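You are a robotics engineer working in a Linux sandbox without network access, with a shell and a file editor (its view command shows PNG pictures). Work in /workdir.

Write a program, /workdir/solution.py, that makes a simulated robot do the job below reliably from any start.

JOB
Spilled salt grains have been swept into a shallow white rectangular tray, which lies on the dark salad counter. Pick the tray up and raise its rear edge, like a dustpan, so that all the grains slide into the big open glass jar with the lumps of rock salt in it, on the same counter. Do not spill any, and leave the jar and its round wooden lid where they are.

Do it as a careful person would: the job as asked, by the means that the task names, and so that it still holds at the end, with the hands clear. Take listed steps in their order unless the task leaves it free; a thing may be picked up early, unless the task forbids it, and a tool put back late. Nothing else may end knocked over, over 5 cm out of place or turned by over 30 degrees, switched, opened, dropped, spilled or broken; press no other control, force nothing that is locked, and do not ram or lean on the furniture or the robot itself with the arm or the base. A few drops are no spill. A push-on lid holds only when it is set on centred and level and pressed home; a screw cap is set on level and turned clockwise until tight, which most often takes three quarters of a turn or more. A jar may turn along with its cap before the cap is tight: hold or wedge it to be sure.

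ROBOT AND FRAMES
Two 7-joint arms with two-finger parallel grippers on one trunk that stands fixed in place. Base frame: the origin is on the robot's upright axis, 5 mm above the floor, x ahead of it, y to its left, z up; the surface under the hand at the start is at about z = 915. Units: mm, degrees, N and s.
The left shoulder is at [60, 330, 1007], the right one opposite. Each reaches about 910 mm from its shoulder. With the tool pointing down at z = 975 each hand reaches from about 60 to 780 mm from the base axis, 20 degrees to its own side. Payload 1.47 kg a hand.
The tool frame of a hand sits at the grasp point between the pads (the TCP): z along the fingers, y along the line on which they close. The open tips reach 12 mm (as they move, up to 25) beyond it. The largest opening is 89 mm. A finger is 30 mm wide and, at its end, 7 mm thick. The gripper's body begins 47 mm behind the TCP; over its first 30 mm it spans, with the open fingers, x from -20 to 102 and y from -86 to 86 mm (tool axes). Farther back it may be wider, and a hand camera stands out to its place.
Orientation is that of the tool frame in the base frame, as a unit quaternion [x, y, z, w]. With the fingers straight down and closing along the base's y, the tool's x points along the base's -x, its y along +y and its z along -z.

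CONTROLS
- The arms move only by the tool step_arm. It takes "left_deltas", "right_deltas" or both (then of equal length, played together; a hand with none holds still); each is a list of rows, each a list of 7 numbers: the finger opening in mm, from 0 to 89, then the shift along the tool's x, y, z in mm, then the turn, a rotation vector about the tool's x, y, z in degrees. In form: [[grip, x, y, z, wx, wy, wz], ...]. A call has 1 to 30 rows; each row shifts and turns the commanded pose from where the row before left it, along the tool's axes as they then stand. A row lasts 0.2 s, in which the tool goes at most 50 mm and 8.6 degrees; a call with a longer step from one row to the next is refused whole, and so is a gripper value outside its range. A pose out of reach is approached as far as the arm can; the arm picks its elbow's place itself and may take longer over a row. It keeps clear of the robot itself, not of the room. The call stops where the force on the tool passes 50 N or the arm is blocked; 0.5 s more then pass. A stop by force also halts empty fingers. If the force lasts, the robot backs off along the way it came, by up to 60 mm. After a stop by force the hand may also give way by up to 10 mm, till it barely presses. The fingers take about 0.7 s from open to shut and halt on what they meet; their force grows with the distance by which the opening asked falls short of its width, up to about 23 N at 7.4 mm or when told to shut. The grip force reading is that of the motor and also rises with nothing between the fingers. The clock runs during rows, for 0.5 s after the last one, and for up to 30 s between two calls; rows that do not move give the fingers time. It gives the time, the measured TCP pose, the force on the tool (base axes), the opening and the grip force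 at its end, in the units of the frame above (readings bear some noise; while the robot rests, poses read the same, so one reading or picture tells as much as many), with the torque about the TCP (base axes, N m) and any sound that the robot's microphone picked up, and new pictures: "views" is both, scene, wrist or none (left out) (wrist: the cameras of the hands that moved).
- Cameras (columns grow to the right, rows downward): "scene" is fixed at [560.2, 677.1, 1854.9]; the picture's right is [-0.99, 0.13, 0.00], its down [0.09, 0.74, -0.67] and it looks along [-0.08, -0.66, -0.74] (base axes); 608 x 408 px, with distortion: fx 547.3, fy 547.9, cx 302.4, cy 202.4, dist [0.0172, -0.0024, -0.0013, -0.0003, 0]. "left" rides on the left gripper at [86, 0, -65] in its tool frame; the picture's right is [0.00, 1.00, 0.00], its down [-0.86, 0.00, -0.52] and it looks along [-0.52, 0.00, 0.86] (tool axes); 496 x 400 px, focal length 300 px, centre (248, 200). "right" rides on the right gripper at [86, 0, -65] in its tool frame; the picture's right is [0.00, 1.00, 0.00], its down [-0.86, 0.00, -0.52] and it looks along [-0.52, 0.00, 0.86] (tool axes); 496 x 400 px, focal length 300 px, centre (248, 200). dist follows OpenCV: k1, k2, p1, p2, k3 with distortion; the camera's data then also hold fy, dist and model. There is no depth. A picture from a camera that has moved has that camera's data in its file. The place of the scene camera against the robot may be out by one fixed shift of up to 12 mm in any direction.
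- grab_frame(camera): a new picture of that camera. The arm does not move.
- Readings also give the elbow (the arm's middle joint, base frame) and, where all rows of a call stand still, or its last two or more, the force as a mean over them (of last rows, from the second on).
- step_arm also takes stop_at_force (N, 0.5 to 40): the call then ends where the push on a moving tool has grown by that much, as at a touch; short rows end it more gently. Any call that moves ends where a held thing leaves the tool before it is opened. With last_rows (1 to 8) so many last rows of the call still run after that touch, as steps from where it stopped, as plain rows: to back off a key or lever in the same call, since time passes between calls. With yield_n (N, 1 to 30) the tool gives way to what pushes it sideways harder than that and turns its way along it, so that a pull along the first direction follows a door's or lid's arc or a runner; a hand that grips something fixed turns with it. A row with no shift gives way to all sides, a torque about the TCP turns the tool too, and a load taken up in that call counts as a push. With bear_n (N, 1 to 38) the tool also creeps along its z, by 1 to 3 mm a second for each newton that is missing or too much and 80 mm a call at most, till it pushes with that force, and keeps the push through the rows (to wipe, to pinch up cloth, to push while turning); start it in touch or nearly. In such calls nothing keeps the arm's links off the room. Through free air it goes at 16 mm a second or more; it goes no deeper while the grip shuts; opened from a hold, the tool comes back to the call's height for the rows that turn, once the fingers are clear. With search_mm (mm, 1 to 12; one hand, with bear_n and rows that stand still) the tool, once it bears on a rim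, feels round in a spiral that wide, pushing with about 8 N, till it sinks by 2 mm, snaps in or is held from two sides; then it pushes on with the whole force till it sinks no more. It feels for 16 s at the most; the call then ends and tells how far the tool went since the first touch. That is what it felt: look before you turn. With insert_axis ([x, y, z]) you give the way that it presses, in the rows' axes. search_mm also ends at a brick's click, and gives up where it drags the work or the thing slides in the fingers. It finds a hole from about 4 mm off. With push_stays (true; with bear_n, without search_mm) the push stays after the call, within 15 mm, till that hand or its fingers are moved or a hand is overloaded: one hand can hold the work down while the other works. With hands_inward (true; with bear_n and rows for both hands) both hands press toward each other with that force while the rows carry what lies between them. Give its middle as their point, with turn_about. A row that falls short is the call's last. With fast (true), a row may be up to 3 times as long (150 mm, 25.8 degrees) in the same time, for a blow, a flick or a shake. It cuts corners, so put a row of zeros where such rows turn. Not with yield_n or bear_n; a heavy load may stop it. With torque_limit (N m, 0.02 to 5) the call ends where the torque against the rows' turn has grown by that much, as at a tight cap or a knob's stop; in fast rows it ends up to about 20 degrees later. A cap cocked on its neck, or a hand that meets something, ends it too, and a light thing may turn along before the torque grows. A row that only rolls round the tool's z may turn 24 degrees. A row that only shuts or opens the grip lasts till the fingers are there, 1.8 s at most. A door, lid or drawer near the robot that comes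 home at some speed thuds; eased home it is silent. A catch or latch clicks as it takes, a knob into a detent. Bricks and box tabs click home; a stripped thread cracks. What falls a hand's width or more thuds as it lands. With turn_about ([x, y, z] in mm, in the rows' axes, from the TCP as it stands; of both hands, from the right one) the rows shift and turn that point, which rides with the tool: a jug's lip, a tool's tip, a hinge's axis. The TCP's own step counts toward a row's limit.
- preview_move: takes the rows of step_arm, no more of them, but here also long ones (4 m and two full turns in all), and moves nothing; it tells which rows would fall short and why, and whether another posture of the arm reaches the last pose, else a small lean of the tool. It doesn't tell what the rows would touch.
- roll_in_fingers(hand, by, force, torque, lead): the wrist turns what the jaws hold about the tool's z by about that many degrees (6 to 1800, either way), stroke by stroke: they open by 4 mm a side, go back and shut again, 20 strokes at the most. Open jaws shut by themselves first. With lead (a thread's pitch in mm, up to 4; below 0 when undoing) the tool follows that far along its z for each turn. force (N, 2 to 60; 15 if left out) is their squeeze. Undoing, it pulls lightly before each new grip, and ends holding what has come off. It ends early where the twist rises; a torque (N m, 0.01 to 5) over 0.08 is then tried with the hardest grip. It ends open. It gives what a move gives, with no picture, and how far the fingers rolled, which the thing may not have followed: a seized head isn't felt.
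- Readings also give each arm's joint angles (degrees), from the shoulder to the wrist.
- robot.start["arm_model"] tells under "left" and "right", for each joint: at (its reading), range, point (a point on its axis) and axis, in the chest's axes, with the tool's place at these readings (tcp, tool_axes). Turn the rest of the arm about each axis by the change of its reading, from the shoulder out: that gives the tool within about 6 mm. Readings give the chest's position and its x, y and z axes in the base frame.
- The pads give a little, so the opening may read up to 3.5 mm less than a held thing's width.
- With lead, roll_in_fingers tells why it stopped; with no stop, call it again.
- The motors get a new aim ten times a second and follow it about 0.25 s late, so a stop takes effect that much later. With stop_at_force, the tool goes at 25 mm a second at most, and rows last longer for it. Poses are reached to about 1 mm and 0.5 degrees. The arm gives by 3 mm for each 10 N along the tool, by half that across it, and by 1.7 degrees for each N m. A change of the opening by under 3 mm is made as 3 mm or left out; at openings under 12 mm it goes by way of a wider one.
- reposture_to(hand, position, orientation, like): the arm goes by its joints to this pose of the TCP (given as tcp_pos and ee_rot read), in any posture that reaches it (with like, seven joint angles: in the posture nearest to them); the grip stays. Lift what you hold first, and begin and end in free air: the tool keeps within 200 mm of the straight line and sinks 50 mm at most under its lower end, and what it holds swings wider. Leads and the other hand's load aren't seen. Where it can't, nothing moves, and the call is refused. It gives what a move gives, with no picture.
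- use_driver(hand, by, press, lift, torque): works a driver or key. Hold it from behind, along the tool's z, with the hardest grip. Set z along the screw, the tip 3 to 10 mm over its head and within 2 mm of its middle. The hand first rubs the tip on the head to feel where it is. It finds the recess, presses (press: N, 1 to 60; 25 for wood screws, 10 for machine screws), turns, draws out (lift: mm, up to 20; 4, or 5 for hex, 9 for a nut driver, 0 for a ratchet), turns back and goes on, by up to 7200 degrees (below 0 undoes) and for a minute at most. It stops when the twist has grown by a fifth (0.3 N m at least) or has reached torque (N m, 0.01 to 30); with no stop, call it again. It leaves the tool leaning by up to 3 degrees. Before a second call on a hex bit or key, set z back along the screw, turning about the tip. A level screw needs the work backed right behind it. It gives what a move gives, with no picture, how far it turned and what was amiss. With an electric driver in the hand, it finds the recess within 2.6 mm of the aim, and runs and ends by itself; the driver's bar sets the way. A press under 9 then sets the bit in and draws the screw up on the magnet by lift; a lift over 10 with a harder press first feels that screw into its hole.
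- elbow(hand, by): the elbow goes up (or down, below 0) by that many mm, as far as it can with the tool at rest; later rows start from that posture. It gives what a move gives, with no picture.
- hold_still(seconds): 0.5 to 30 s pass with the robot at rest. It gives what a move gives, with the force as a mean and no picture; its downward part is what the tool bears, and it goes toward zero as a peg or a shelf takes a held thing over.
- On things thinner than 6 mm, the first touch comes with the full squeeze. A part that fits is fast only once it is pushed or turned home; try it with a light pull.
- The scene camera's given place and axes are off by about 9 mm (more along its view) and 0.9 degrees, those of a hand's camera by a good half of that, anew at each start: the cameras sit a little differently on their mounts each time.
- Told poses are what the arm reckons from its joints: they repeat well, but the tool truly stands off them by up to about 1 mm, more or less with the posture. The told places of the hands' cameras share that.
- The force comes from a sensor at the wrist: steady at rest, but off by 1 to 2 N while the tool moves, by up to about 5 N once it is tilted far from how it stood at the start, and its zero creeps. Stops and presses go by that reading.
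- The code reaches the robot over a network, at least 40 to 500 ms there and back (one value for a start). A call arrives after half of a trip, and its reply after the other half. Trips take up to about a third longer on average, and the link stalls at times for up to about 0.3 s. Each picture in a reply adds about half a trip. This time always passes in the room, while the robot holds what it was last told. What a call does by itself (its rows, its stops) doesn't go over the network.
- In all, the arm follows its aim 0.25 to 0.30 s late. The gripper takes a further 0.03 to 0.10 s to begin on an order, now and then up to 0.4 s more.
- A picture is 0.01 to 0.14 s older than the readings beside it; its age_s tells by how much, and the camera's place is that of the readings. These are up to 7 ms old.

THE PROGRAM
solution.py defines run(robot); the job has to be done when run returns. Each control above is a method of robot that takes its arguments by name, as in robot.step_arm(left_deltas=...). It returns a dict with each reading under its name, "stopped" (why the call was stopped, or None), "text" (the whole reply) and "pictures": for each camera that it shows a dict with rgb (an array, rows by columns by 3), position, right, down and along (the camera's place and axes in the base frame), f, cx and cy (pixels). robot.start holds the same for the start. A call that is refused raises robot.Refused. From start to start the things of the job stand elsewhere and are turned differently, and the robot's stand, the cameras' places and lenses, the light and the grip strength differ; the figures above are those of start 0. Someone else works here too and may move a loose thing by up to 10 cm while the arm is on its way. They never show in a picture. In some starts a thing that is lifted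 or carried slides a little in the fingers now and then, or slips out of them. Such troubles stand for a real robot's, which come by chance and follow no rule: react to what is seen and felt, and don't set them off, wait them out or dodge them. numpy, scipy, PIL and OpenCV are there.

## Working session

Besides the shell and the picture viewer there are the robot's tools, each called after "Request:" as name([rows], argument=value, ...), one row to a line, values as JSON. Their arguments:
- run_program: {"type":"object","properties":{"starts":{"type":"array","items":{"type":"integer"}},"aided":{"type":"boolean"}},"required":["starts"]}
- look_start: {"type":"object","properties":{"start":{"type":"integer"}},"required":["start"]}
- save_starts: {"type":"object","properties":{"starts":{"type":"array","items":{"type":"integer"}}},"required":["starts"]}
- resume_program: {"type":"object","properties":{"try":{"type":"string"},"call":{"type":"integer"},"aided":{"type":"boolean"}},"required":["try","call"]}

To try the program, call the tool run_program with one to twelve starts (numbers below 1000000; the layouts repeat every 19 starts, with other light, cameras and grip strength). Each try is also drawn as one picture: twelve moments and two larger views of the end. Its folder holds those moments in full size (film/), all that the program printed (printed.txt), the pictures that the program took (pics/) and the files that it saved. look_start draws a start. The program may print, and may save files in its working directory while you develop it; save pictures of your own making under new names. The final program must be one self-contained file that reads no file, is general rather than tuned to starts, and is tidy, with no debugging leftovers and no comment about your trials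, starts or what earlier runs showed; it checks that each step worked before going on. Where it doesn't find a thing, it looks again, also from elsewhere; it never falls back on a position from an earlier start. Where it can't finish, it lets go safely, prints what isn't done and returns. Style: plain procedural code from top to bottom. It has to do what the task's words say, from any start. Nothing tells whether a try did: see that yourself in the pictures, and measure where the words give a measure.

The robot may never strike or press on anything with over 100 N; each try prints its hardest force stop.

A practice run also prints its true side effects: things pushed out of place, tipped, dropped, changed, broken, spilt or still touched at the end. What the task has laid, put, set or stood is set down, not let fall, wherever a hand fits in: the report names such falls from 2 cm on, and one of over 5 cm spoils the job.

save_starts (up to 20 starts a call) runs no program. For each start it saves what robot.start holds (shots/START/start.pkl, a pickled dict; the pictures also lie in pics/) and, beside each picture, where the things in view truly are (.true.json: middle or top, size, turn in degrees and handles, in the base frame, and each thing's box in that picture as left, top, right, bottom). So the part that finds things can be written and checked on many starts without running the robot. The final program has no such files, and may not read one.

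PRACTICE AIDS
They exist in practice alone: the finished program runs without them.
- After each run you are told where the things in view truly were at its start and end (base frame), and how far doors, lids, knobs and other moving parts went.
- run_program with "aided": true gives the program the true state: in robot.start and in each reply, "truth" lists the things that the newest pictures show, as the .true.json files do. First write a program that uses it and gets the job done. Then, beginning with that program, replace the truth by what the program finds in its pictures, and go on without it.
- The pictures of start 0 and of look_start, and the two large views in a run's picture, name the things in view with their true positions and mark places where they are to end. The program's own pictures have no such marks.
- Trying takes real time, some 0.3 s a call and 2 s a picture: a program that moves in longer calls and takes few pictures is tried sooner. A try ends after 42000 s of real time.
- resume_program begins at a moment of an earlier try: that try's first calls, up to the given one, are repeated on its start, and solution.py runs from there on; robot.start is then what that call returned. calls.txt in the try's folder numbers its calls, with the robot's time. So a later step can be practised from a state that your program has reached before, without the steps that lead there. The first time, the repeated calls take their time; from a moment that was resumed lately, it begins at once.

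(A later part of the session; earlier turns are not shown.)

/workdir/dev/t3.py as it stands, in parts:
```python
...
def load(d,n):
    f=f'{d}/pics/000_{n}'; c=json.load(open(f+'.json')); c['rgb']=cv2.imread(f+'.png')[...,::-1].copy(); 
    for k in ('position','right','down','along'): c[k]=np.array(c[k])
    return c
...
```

View /workdir/dev/v.png

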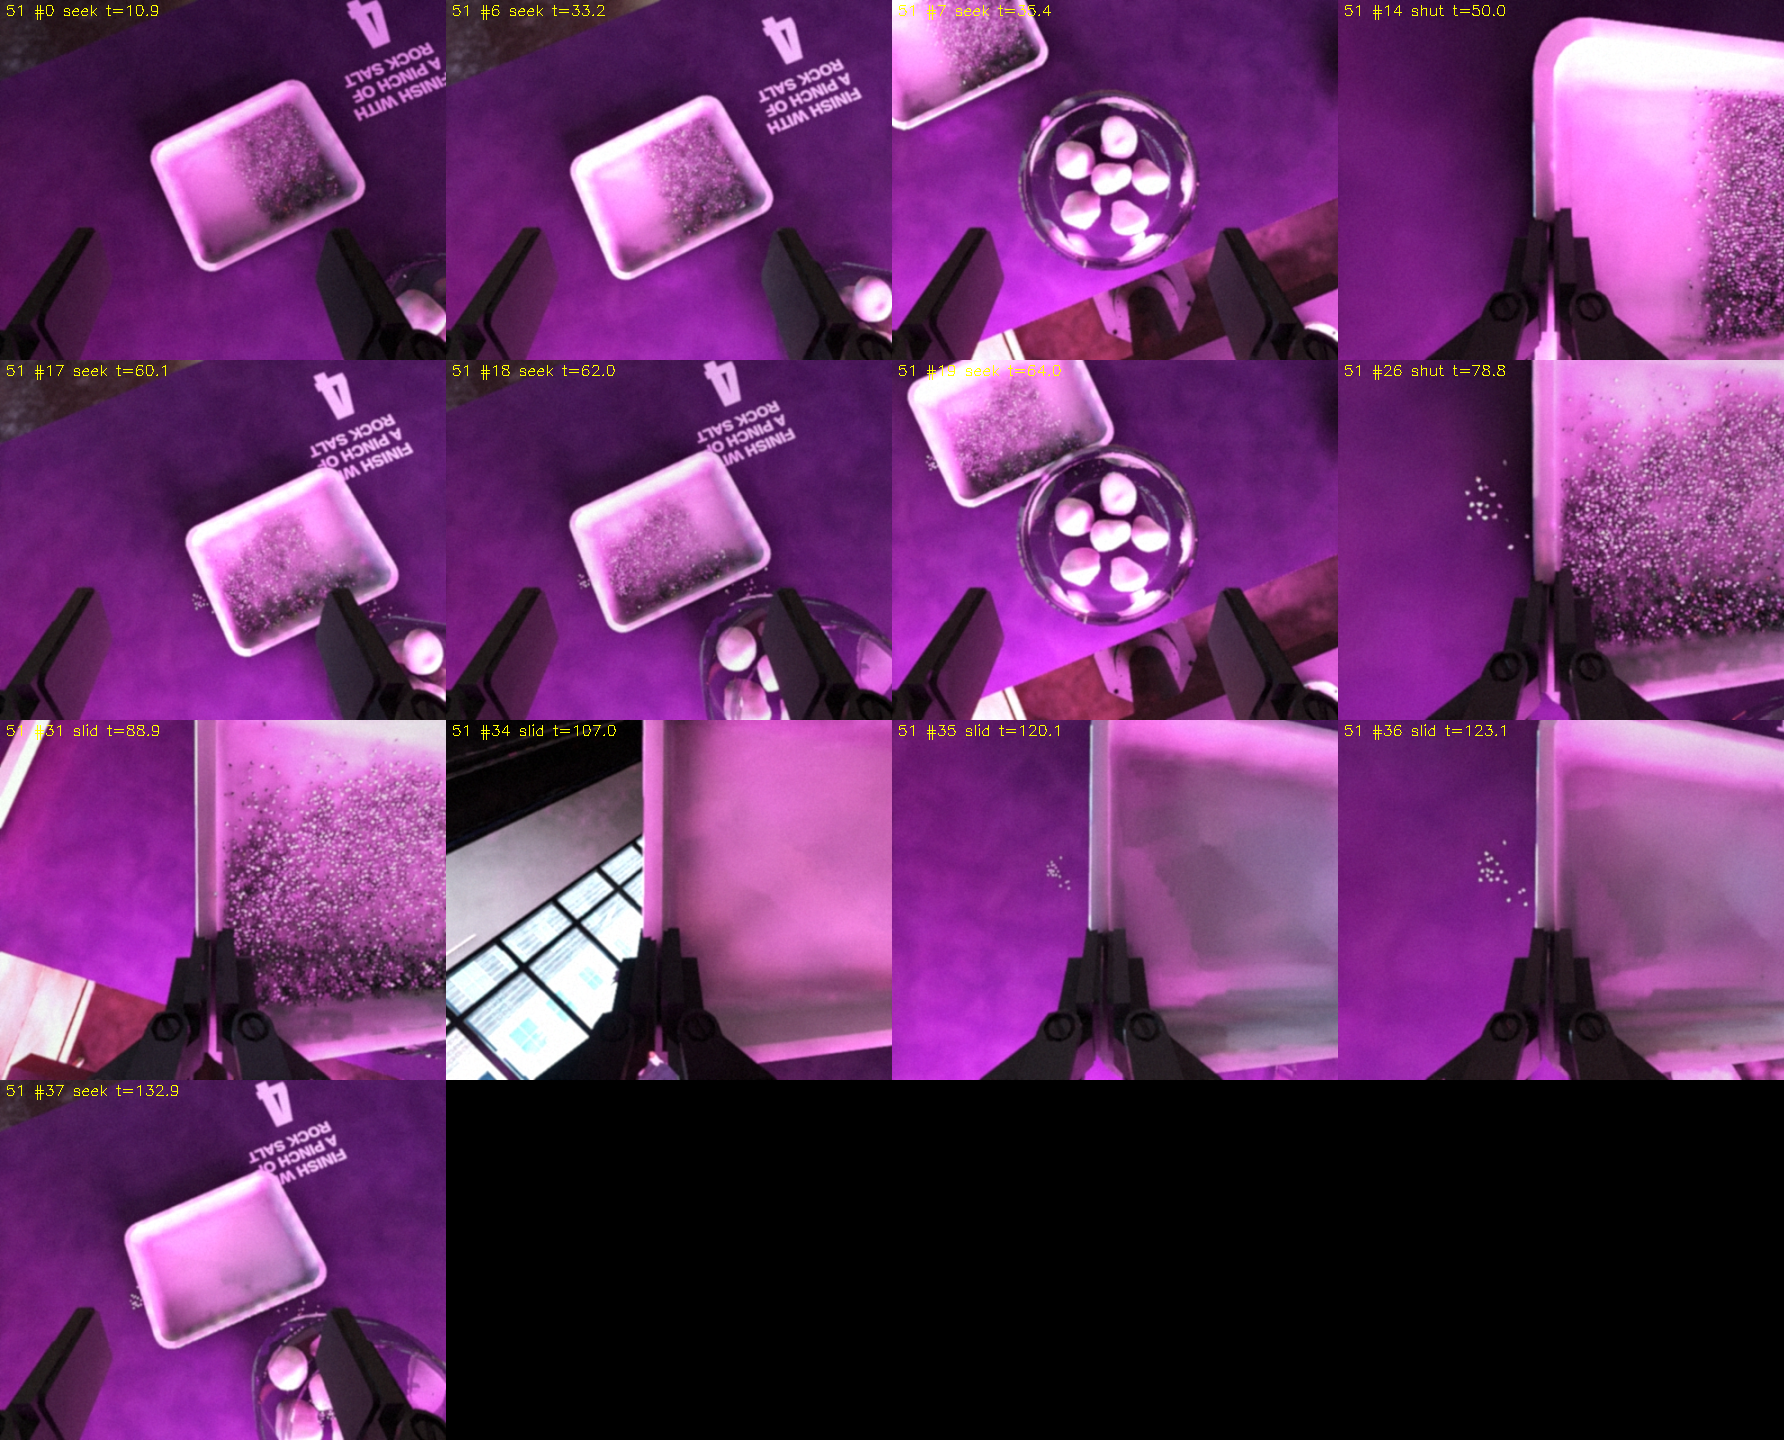

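```bash
cd /workdir && cat > solution.py <<'E'
def run(robot):
    for k in range(8):
        r = robot.hold_still(seconds=0.7 if k < 5 else 5)
        print(r['time_s'], [(t['centre'], t['yaw'], t['tilt']) for t in r['truth'] if 'tray' in t['name']], r.get('sound'))
E
```

```text
(no output)
```

Request:
resume_program(try="010_start51", call=88, aided=true)

```text
start 51: the program ran to its end; ended at 156 s after 8 calls; force stops 0; side effects: none; picture: runs/011_start51/film.png
truly, at the start (base frame, mm): shallow salad tray middle [822.0, 63.0, 943.0], turned 94.0 degrees; big salt jar middle [562.0, -67.0, 1016.0], turned -105.0 degrees
truly, at the end (base frame, mm): shallow salad tray middle [833.0, 25.0, 948.0], turned 90.0 degrees; big salt jar middle [562.0, -67.0, 1016.0], turned -105.0 degrees; rock salt lump middle [603.0, -34.0, 962.0], turned -5.0 degrees; rock salt lump middle [606.0, -96.0, 962.0], turned -55.0 degrees; rock salt lump middle [544.0, -17.0, 962.0], turned 45.0 degrees; rock salt lump middle [561.0, -66.0, 962.0], turned 145.0 degrees; rock salt lump middle [548.0, -118.0, 962.0], turned -105.0 degrees; rock salt lump middle [510.0, -68.0, 962.0], turned 95.0 degrees
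134.4 [([768.0, -7.0, 945.0], 88.0, 1)] None
135.7 [([774.0, -2.0, 946.0], 85.0, 2)] None
137.0 [([775.0, 2.0, 946.0], 83.0, 2)] None
138.3 [([778.0, 4.0, 951.0], 84.0, 4)] None
139.6 [([780.0, 5.0, 946.0], 85.0, 1)] None
145.2 [([802.0, 14.0, 944.0], 85.0, 0)] None
150.8 [([813.0, 22.0, 952.0], 86.0, 5)] None
156.4 [([833.0, 25.0, 950.0], 90.0, 5)] None
```

```bash
cd /workdir && cp dev/main.py solution.py && python3 - <<'E'
import pickle,glob,cv2,numpy as np
ims=[]
for d in sorted(glob.glob('runs/009*')+glob.glob('runs/010*')):
    P=pickle.load(open(d+'/pics.pkl','rb'))
    S=[x for x in P if x[1]=='scene']
    p=S[-1][2]
    im=cv2.resize(np.ascontiguousarray(p['rgb'][...,::-1]),None,fx=.8,fy=.8,interpolation=cv2.INTER_AREA)
    cv2.putText(im,d[5:],(5,15),0,0.5,(0,255,255),1); ims.append(im)
cv2.imwrite('dev/v.png',np.vstack([np.hstack(ims[k:k+4]) for k in range(0,16,4)]))
E
```

```text
(no output)
```

View /workdir/dev/v.png

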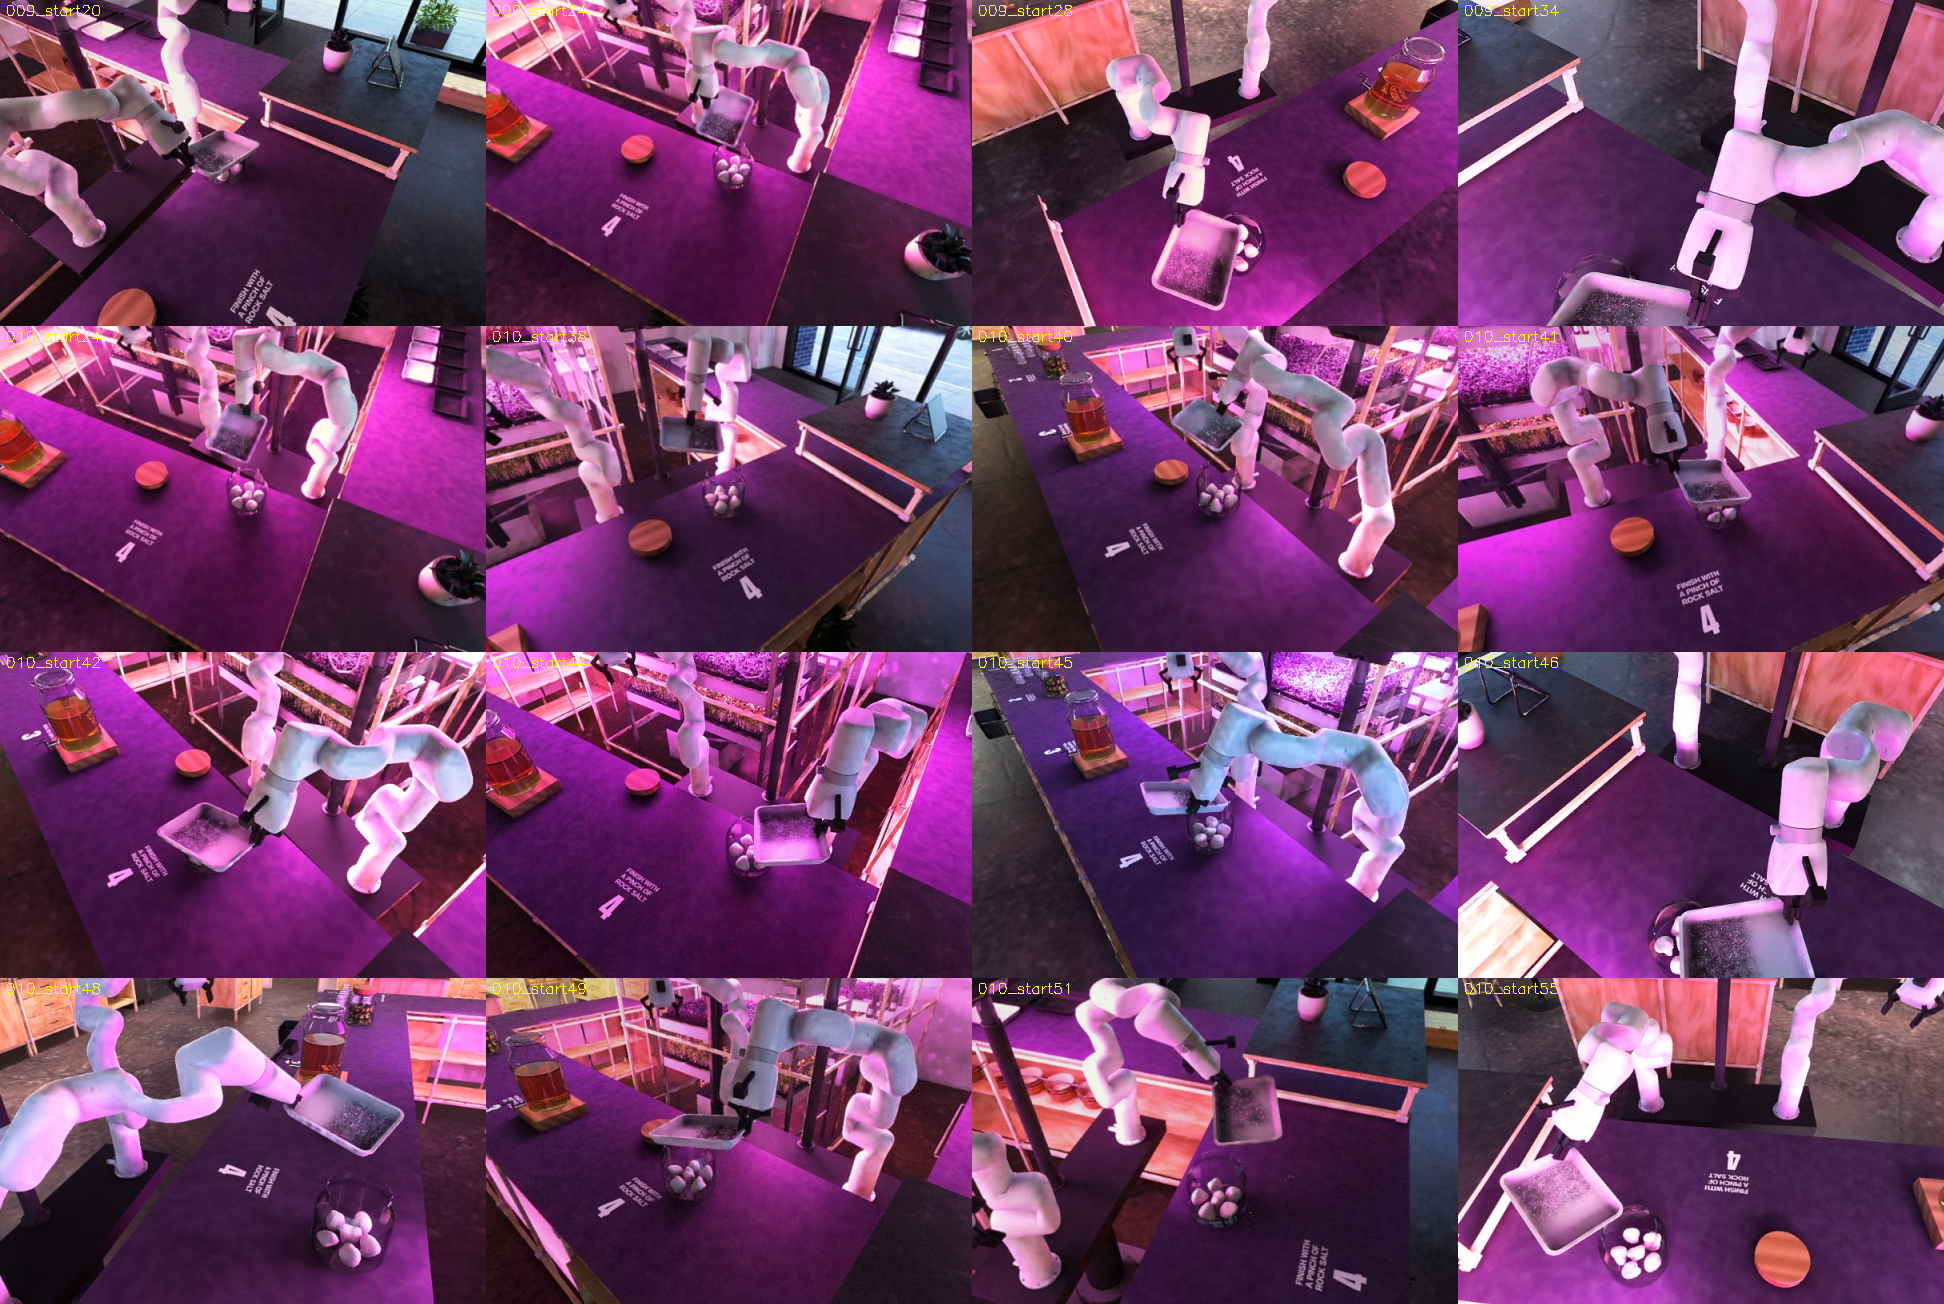

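```bash
cd /workdir && wc -l dev/main.py && sed -n 1,380p dev/main.py
```

```text
714 dev/main.py
"""Empty the tray of salt grains into the glass jar, and set the tray back on the counter.

One hand pinches a wall of the tray, carries it over the jar and raises its rear until the grains have run out
over the opposite corner. The other hand stays out of the way and lends its camera to watch the jar.
Lengths are in mm and angles in degrees (joint angles in radians); a pose is a position p and a rotation matrix R.
"""
import functools
import itertools

import cv2
import numpy as np
from scipy.optimize import least_squares
from scipy.spatial.transform import Rotation as Rot

UP = np.array([0.0, 0.0, 1.0])

# The part of the counter that is searched, and its height until that has been measured.
AREA_CENTRE = np.array([650.0, 0.0])
AREA_HALF = (400, 480)
NOMINAL_COUNTER = 915.0

# The tray. Its frame lies in the middle of its rim, with x along its length.
WALL_HALF = np.array([110.0, 85.0])
RIM_HALF = np.array([113.5, 88.5])
RIM_CORNER = 22.0
FLOOR_HALF = (94, 70)
TRAY_HEIGHT = 28.0
WALL_LEAN = np.radians(13.0)
TRAY_POINTS = np.array([[x * RIM_HALF[0], y * RIM_HALF[1], z] for x in np.linspace(-1, 1, 5)
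                        for y in np.linspace(-1, 1, 5) for z in (0, -TRAY_HEIGHT)])

# The jar. Its glass hardly shows, so it is found by the lumps of rock salt on its bottom.
JAR_RADIUS = 88.0
JAR_HEIGHT = 175.0
LUMP_RING = 52.0
LUMP_RADIUS = 21.5
LUMP_HEIGHT = 35.0

# The hand, in the tool's frame: shut finger tips, camera, and balls (x, y, z, radius) that enclose its body.
TIP = 24.5
FINGER_HALF = 15.0
CAMERA = np.array([86.0, 0.0, -65.0])
CAMERA_AXES = np.array([[0, 1, 0], [-0.855, 0, -0.518], [-0.518, 0, 0.855]]).T
HAND_BALLS = np.array([[0, 0, -260, 55], [0, 0, -190, 52], [0, 0, -130, 52], [0, 0, -90, 42], [86, 0, -75, 28],
                       [60, 0, -110, 35], [0, 45, -65, 28], [0, -45, -65, 28]], float)

# The moves.
TRAVEL_HEIGHT = 280.0
OPEN, AJAR, SHUT, WIDE = 44, 14, 0, 89
BITE = 24.0
LIFT = 60.0
CARRY_STEPS = 12
CARRY_TILT = 15.0
FULL_TILT = 120.0
SAG = 45.0
ATTEMPTS = 10
JAR_LOST = 'the jar is not seen in its place'


# ---------------------------------------------------------------- geometry

def turn(axis, degrees):
    K, angle = np.cross(np.eye(3), axis), np.radians(np.asarray(degrees))[..., None, None]
    return np.eye(3) + np.sin(angle) * K + (1 - np.cos(angle)) * (K @ K)


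def apply(R, v):
    return np.einsum('...ij,...j->...i', R, v)


def unit(v):
    return v / np.linalg.norm(v, axis=-1, keepdims=True)


def circle(count):
    angle = (np.arange(count) + 0.5) * 2 * np.pi / count
    return np.stack([np.cos(angle), np.sin(angle), 0 * angle], 1)


def grid(centre, z, half, step, yaw=0.0):
    x, y = np.meshgrid(np.arange(-half[0], half[0] + 0.1, step), np.arange(-half[1], half[1] + 0.1, step))
    return np.stack([x, y, 0 * x], -1) @ turn(UP, yaw).T + np.append(centre, z)


# ---------------------------------------------------------------- seeing

def project(picture, points):
    d = points - picture['position']
    depth = np.maximum(d @ picture['along'], 1e-3)
    x, y = d @ picture['right'] / depth, d @ picture['down'] / depth
    k1, k2, p1, p2, k3 = picture.get('dist', np.zeros(5))
    r2 = np.minimum(x * x + y * y, 1.5)
    gain = 1 + k1 * r2 + k2 * r2 ** 2 + k3 * r2 ** 3
    u = picture['cx'] + picture['f'] * (x * gain + 2 * p1 * x * y + p2 * (r2 + 2 * x * x))
    v = picture['cy'] + picture.get('fy', picture['f']) * (y * gain + p1 * (r2 + 2 * y * y) + 2 * p2 * x * y)
    return np.clip(np.stack([u, v], -1) - 0.5, -1e4, 1e4)


def remount(picture, mount):
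    """The picture with its camera shifted by mount[:3] and turned by mount[3:], in the camera's own axes."""
    axes = np.array([picture['right'], picture['down'], picture['along']]).T
    right, down, along = (axes @ Rot.from_rotvec(np.radians(mount[3:])).as_matrix()).T
    return dict(picture, position=picture['position'] + axes @ mount[:3], right=right, down=down, along=along)


def brightness(picture, points):
    """What the picture shows at a grid of points; NaN outside the picture."""
    level = picture['rgb'].astype(np.float32) @ np.float32([0.2, 0.4, 0.4]) + 12
    return cv2.remap(level, np.float32(project(picture, points)), None, cv2.INTER_LINEAR, borderValue=np.nan)


def best_match(picture, centre, z, half, outlines):
    """Where, on the level plane at z, one of the outlines best encloses something bright: score, place, index."""
    step = 2.5
    size = int(max(np.abs(points).max() for points, _ in outlines) / step) + 2
    plane = grid(centre, z, np.array(half) + size * step, step)
    slope = np.nan_to_num(np.gradient(cv2.GaussianBlur(np.log(brightness(picture, plane)), (0, 0), 1.4), step))
    slope = np.float32(slope / (np.hypot(*slope) + 0.015))
    best = (-1, centre, 0)
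    for k, (points, normals) in enumerate(outlines):
        columns, rows = np.round(points[:, :2].T / step).astype(int) + size
        kernel = np.zeros((2, 2 * size + 1, 2 * size + 1), np.float32)
        kernel[:, rows, columns] = -normals[:, 1::-1].T / len(points)
        score = sum(cv2.matchTemplate(slope[i], kernel[i], cv2.TM_CCORR) for i in (0, 1))
        _, top, _, (column, row) = cv2.minMaxLoc(score)
        if top > best[0]:
            best = (top, plane[row + size, column + size, :2], k)
    return best


def rim_outline(yaw, scale):
    """Points on the outer edge of the tray's rim, from its middle, and their outward normals."""
    straight = np.append(RIM_HALF - RIM_CORNER, 0)
    normals = [circle(24)]
    points = [np.sign(normals[0]) * straight + RIM_CORNER * normals[0]]
    for axis, sign in itertools.product((0, 1), (1, -1)):
        along = np.linspace(-1, 1, int(straight[1 - axis] / 2.5))[:, None] * straight * np.eye(3)[1 - axis]
        normals.append(0 * along + sign * np.eye(3)[axis])
        points.append(along + normals[-1] * RIM_HALF[axis])
    return scale * np.vstack(points) @ turn(UP, yaw).T, np.vstack(normals) @ turn(UP, yaw).T


def fit_rim(picture, z, centre, yaw, scale):
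    """Draw the rim's outline, on the level plane at z, onto the nearest edges of the picture."""
    for reach in (8, 5, 3, 3):
        offsets = np.arange(-reach - 1, reach + 1.1, 0.25)
        spokes, normals = rim_outline(yaw, scale)
        profile = brightness(picture, (np.append(centre, z) + spokes)[:, None] + offsets[:, None] * normals[:, None])
        inner, outer = profile[:, :-8], profile[:, 8:]
        fall = np.nan_to_num(inner - outer)
        peak = np.maximum(fall - 0.7 * fall.max(1, keepdims=True), 0)
        shift = peak @ offsets[4:-4] / (peak.sum(1) + 1e-9)
        sharp = (inner > 1.1 * outer).any(1)
        A = np.column_stack([normals[:, :2], np.cross(spokes, normals)[:, 2], (spokes * normals).sum(1)])
        change = np.zeros(4)
        for spread in (reach, reach / 2, 1.5, 1, 1):
            weight = sharp / (1 + ((shift - A @ change) / spread) ** 2) ** 2
            change = np.linalg.solve(A.T * weight @ A + np.diag([0.01, 0.01, 100, 100]), A.T * weight @ shift)
        centre, yaw, scale = centre + change[:2], yaw + np.degrees(change[2]), scale * (1 + change[3])
    return centre, yaw, scale


def find_tray(picture, near, half, world):
    """The tray's place, yaw and apparent scale, or None."""
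    z = world['counter'] + TRAY_HEIGHT
    shapes = list(itertools.product(world['yaw'] + np.arange(-90, 90, 3.0), (0.96, 1.0, 1.04, 1.08)))
    score, place, k = best_match(picture, near, z, half, [rim_outline(*shape) for shape in shapes])
    if score > 0.55:
        place, yaw, scale = fit_rim(picture, z, place, *shapes[k])
        return dict(score=score, place=place, yaw=yaw, scale=scale, picture=picture)


def tray_in_place(picture, world):
    """Whether as much of the rim as the picture shows fits best where the tray is thought to be."""
    z = world['counter'] + TRAY_HEIGHT
    here = best_match(picture, world['tray'], z, (5, 5), [rim_outline(world['yaw'] + a, 1) for a in (-2, 0, 2)])[0]
    around = best_match(picture, world['tray'], z, (120, 120),
                        [rim_outline(world['yaw'] + a, 1) for a in range(-90, 90, 4)])[0]
    return here > 0.85 * around


def find_grains(picture, world):
    """The specks on the tray's floor, as a mask whose columns run along the tray's x."""
    floor = np.log(brightness(picture, grid(world['tray'], world['counter'] + 3, FLOOR_HALF, 1.5, world['yaw'])))
    floor = np.nan_to_num(floor, nan=np.nanmedian(floor))
    return np.abs(floor - cv2.medianBlur(floor, 5)) > 0.08


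def lump_outline(ray, yaw):
    """The outline that the lumps, five round a sixth, cast along the ray on a level plane."""
    lumps = np.vstack([LUMP_RING * circle(5) @ turn(UP, yaw).T, np.zeros(3)])
    ahead = unit(ray - ray[2] * UP + 1e-6)
    squash = np.eye(3) + (abs(ray[2]) - 1) * np.outer(ahead, ahead)
    normals = np.tile(circle(20), (6, 1))
    points = np.repeat(lumps @ squash, 20, 0) + LUMP_RADIUS * normals
    free = (np.linalg.norm(points[:, None] - lumps @ squash, axis=2) < LUMP_RADIUS + 3).sum(1) == 1
    return points[free] @ np.linalg.inv(squash), unit(normals[free] @ squash)


def find_jar(picture, near, half, world, least=0.43):
    """The jar's place, or None."""
    z = world['counter'] + LUMP_HEIGHT
    ray = unit(np.append(near, z) - picture['position'])
    score, place, _ = best_match(picture, near, z, half, [lump_outline(ray, yaw) for yaw in range(0, 72, 6)])
    if score > least:
        return dict(score=score, place=place)


def fit_mount(sights, z):
    """From sights of the tray from different sides: how the camera sits on its mount, how high the rim is,
    and the worst miss in pixels."""
    def corners(centre, yaw, scale):
        return centre + scale * (np.sign(circle(4)) * np.append(RIM_HALF, 0)) @ turn(UP, yaw).T

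    def misses(x):
        model = corners(x[6:9], x[9], 1 + x[10] / 100)
        return np.ravel([project(remount(s['picture'], x[:6]), model)
                         - project(s['picture'], corners(np.append(s['place'], z), s['yaw'], s['scale'])) for s in sights])

    likely = np.array([4, 4, 4, 0.5, 0.5, 0.5, 100, 100, 100, 100, 0.5])
    guess = np.array([0, 0, 0, 0, 0, 0, *sights[0]['place'], z, sights[0]['yaw'], 0])
    x = guess + least_squares(lambda x: np.append(misses(guess + x), x / likely), 0 * guess).x
    return x[:6], x[8], np.abs(misses(x)).max()


# ---------------------------------------------------------------- the arms' kinematics

def make_arm(start, hand):
    model = start['arm_model'][hand]
    chest, origin = np.array(start['chest axes']).T, np.array(start['chest position'])
    axis = unit(np.array(model['axis']) @ chest.T)
    low, high = np.radians(model['range']).T
    arm = dict(hand=hand, side=1 if hand == 'left' else -1, at=np.radians(model['at']), low=low, high=high, axis=axis,
               point=np.array(model['point']) @ chest.T + origin, tcp=chest @ model['tcp'] + origin,
               R=Rot.from_matrix(chest @ np.array(model['tool_axes']).T).as_matrix(), mount=np.zeros(6), measured=False)
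    note(arm, start)
    return arm


def note(arm, reply):
    hand = arm['hand']
    arm['pose'] = np.array(reply[hand + '_tcp_pos'], float), Rot.from_quat(reply[hand + '_ee_rot']).as_matrix()
    arm['width'] = reply[hand + '_grip_width']
    return reply


def forward(arm, q):
    """For each of the postures q: the tool's pose, and a point and the direction of each joint's axis."""
    R, shift, points, axes = np.tile(np.eye(3), (len(q), 1, 1)), np.zeros((len(q), 3)), [], []
    for k in range(7):
        points.append(R @ arm['point'][k] + shift)
        axes.append(R @ arm['axis'][k])
        R = R @ turn(arm['axis'][k], np.degrees(q[:, k] - arm['at'][k]))
        shift = points[-1] - R @ arm['point'][k]
    return R @ arm['tcp'] + shift, R @ arm['R'], np.stack(points, 1), np.stack(axes, 1)


def solve(arm, q, p, R, rounds):
    """The postures that the least joint motion leads to from q toward the poses, their miss and their joints' axes."""
    for k in range(rounds + 1):
        p_now, R_now, points, axes = forward(arm, q)
        error = np.hstack([(p - p_now) / 300, Rot.from_matrix(R @ R_now.transpose(0, 2, 1)).as_rotvec()])
        if k == rounds:
            return q, 300 * np.linalg.norm(error, axis=1), points, axes
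        J = np.concatenate([np.cross(axes, p_now[:, None] - points) / 300, axes], 2)
        step = (J @ np.linalg.solve(J.transpose(0, 2, 1) @ J + 3e-4 * np.eye(6), error[..., None]))[..., 0]
        q = q + step / np.maximum(1, np.abs(step).max(1, keepdims=True) / 0.3)


def stretch(arm, p, R):
    """The least distance from shoulder to wrist that the poses need."""
    v = p - 247 * R[..., 2] - arm['point'][0]
    along = (v * R[..., 2]).sum(-1)
    return np.hypot(along, np.sqrt(np.maximum((v * v).sum(-1) - along ** 2, 0)) - 76)


def within_reach(arm, p, R):
    """The point p, drawn level toward the shoulder as far as need be."""
    points = p + np.arange(0, 300, 5)[:, None] * unit((arm['point'][0] - p) * (1 - UP))
    return points[np.argmax(stretch(arm, points, R) < 625)]


# ---------------------------------------------------------------- clearances

def box_gap(*outside):
    outside = np.stack(np.broadcast_arrays(*outside))
    return np.linalg.norm(np.maximum(outside, 0), axis=0) + np.minimum(outside.max(0), 0)


def jar_gap(points, world):
    beside = np.linalg.norm(points[..., :2] - world['jar'], axis=-1) - JAR_RADIUS
    return box_gap(beside, points[..., 2] - world['counter'] - JAR_HEIGHT)


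def fittings_gap(points, world):
    """The distance from the zones, on both sides of the work area, where the shelf or the dispenser may stand."""
    x, y, z = points[..., 0], np.abs(points[..., 1]), points[..., 2] - world['counter']
    return np.minimum(box_gap(200 - x, 430 - y, z - 190), box_gap(330 - x, 600 - y, z - 480))


def room_gap(arm, points, world):
    """The distance from jar, fittings and counter, and from the robot's mast, other shoulder and parked hand."""
    x, y, z = points[..., 0], -arm['side'] * points[..., 1], points[..., 2] - world['counter']
    return np.min([jar_gap(points, world), fittings_gap(points, world), z - 30,
                   np.hypot(x + 30, y) - 45, np.hypot(x - 60, y - 330) - 100, box_gap(x - 380, 420 - y)], 0)


def hand_gap(arm, p, R, world):
    balls = p[..., None, :] + apply(R[..., None, :, :], HAND_BALLS[:, :3])
    return np.minimum((room_gap(arm, balls, world) - HAND_BALLS[:, 3]).min(-1), jar_gap(p, world) - 35)


def link_gap(arm, points, axes, world):
    elbow, wrist = points[:, 3], points[:, 5]
    balls = [elbow + f * (wrist - elbow) + s * 70 * axes[:, 3] for f in (0, 0.3) for s in (-1, 1)]
    balls += [elbow + 0.65 * (wrist - elbow)] + [wrist + s * 45 * axes[:, 5] for s in (-1, 1)]
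    return room_gap(arm, np.stack(balls, 1), world).min(1) - 60


# ---------------------------------------------------------------- planning

def ramp(value, good, bad):
    """A cost: 0 on the good side, 1 at bad, and steeply more beyond."""
    x = np.maximum((value - good) / (bad - good), 0)
    return x ** 2 + 20 * np.maximum(x - 1, 0)


def posture_cost(arm, q, miss, points, axes, world):
    play, elbow = np.degrees(np.minimum(q - arm['low'], arm['high'] - q).min(1)), np.degrees(q[:, 3])
    return (ramp(play, 30, 6) + ramp(elbow, 65, 35) + ramp(elbow, 135, 160)
            + ramp(link_gap(arm, points, axes, world), 60, 0) + ramp(miss, 1, 4))


def postures(arm, p, R, world):
    """An elbow-up posture for each pose, and its cost."""
    toward = p - 247 * R[..., 2] - arm['point'][0]
    best, cost = np.zeros((len(p), 7)), np.full(len(p), np.inf)
    for roll in (-120, 0, 120):
        q = np.tile(np.radians([0, 20, 0, 80, 0, 70, roll]), (len(p), 1))
        q[:, 0] = np.arctan2(toward[:, 1], toward[:, 0]) * np.sign(arm['axis'][0, 2])
        q, miss, points, axes = solve(arm, q, p, R, 25)
        q = (q + np.pi) % (2 * np.pi) - np.pi
        c = posture_cost(arm, q, miss, points, axes, world) + 0.3 * q[:, 2] ** 2 + 0.05 * q[:, 4] ** 2
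        best[c < cost], cost = q[c < cost], np.minimum(c, cost)
    return best, cost + ramp(hand_gap(arm, p, R, world), 40, 5)


def path_cost(arm, q, p, R, world):
    """Follow paths (path, step, ...) from the postures q, and give the cost of each one's worst step."""
    worst = np.zeros(len(q))
    for k in range(p.shape[1]):
        before = q
        q, miss, points, axes = solve(arm, q, p[:, k], R[:, k], 3)
        jump = np.degrees(np.abs(q - before).max(1))
        worst = np.maximum(worst, posture_cost(arm, q, miss, points, axes, world) + ramp(jump, 18, 40))
    return worst


def aimed(eye, target, top):
    """Tool poses that put the camera at eye, looking at the target, with its picture's top toward top."""
    along = unit(target - eye)
    right = unit(np.cross(along, top))
    R = Rot.from_matrix(np.stack([right, np.cross(along, right), along], -1) @ CAMERA_AXES.T).as_matrix()
    return eye - R @ CAMERA, R


def viewpoints(arm, place, world):
    """Poses and postures that show a place on the counter: the best first, then ever the one most unlike the others."""
    target = np.append(place, world['counter'] + TRAY_HEIGHT)
    eye = np.repeat(grid(place, 0, (300, 300), 75).reshape(-1, 3), 8, 0) + (world['counter'] + TRAVEL_HEIGHT + 100) * UP
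    p, R = aimed(eye, target, np.tile(circle(8), (len(eye) // 8, 1)))
    q, cost = postures(arm, p, R, world)
    cost += ramp(-R[:, 2, 2], 0.8, 0.5) + ramp(np.abs(p[:, 1]), 380, 480)
    aside = np.linalg.norm(eye[:, :2] - place, axis=1)
    looks = np.hstack([R.reshape(-1, 9), (eye - target) / 150])
    chosen = [np.argmin(cost + aside / 200)]
    for _ in range(4):
        unlike = np.linalg.norm(looks[:, None] - looks[chosen], axis=2).min(1)
        chosen.append(np.argmin(cost + ramp(aside, 170, 300) - unlike))
    return [(p[k], R[k], q[k]) for k in chosen if cost[k] < 4]
```

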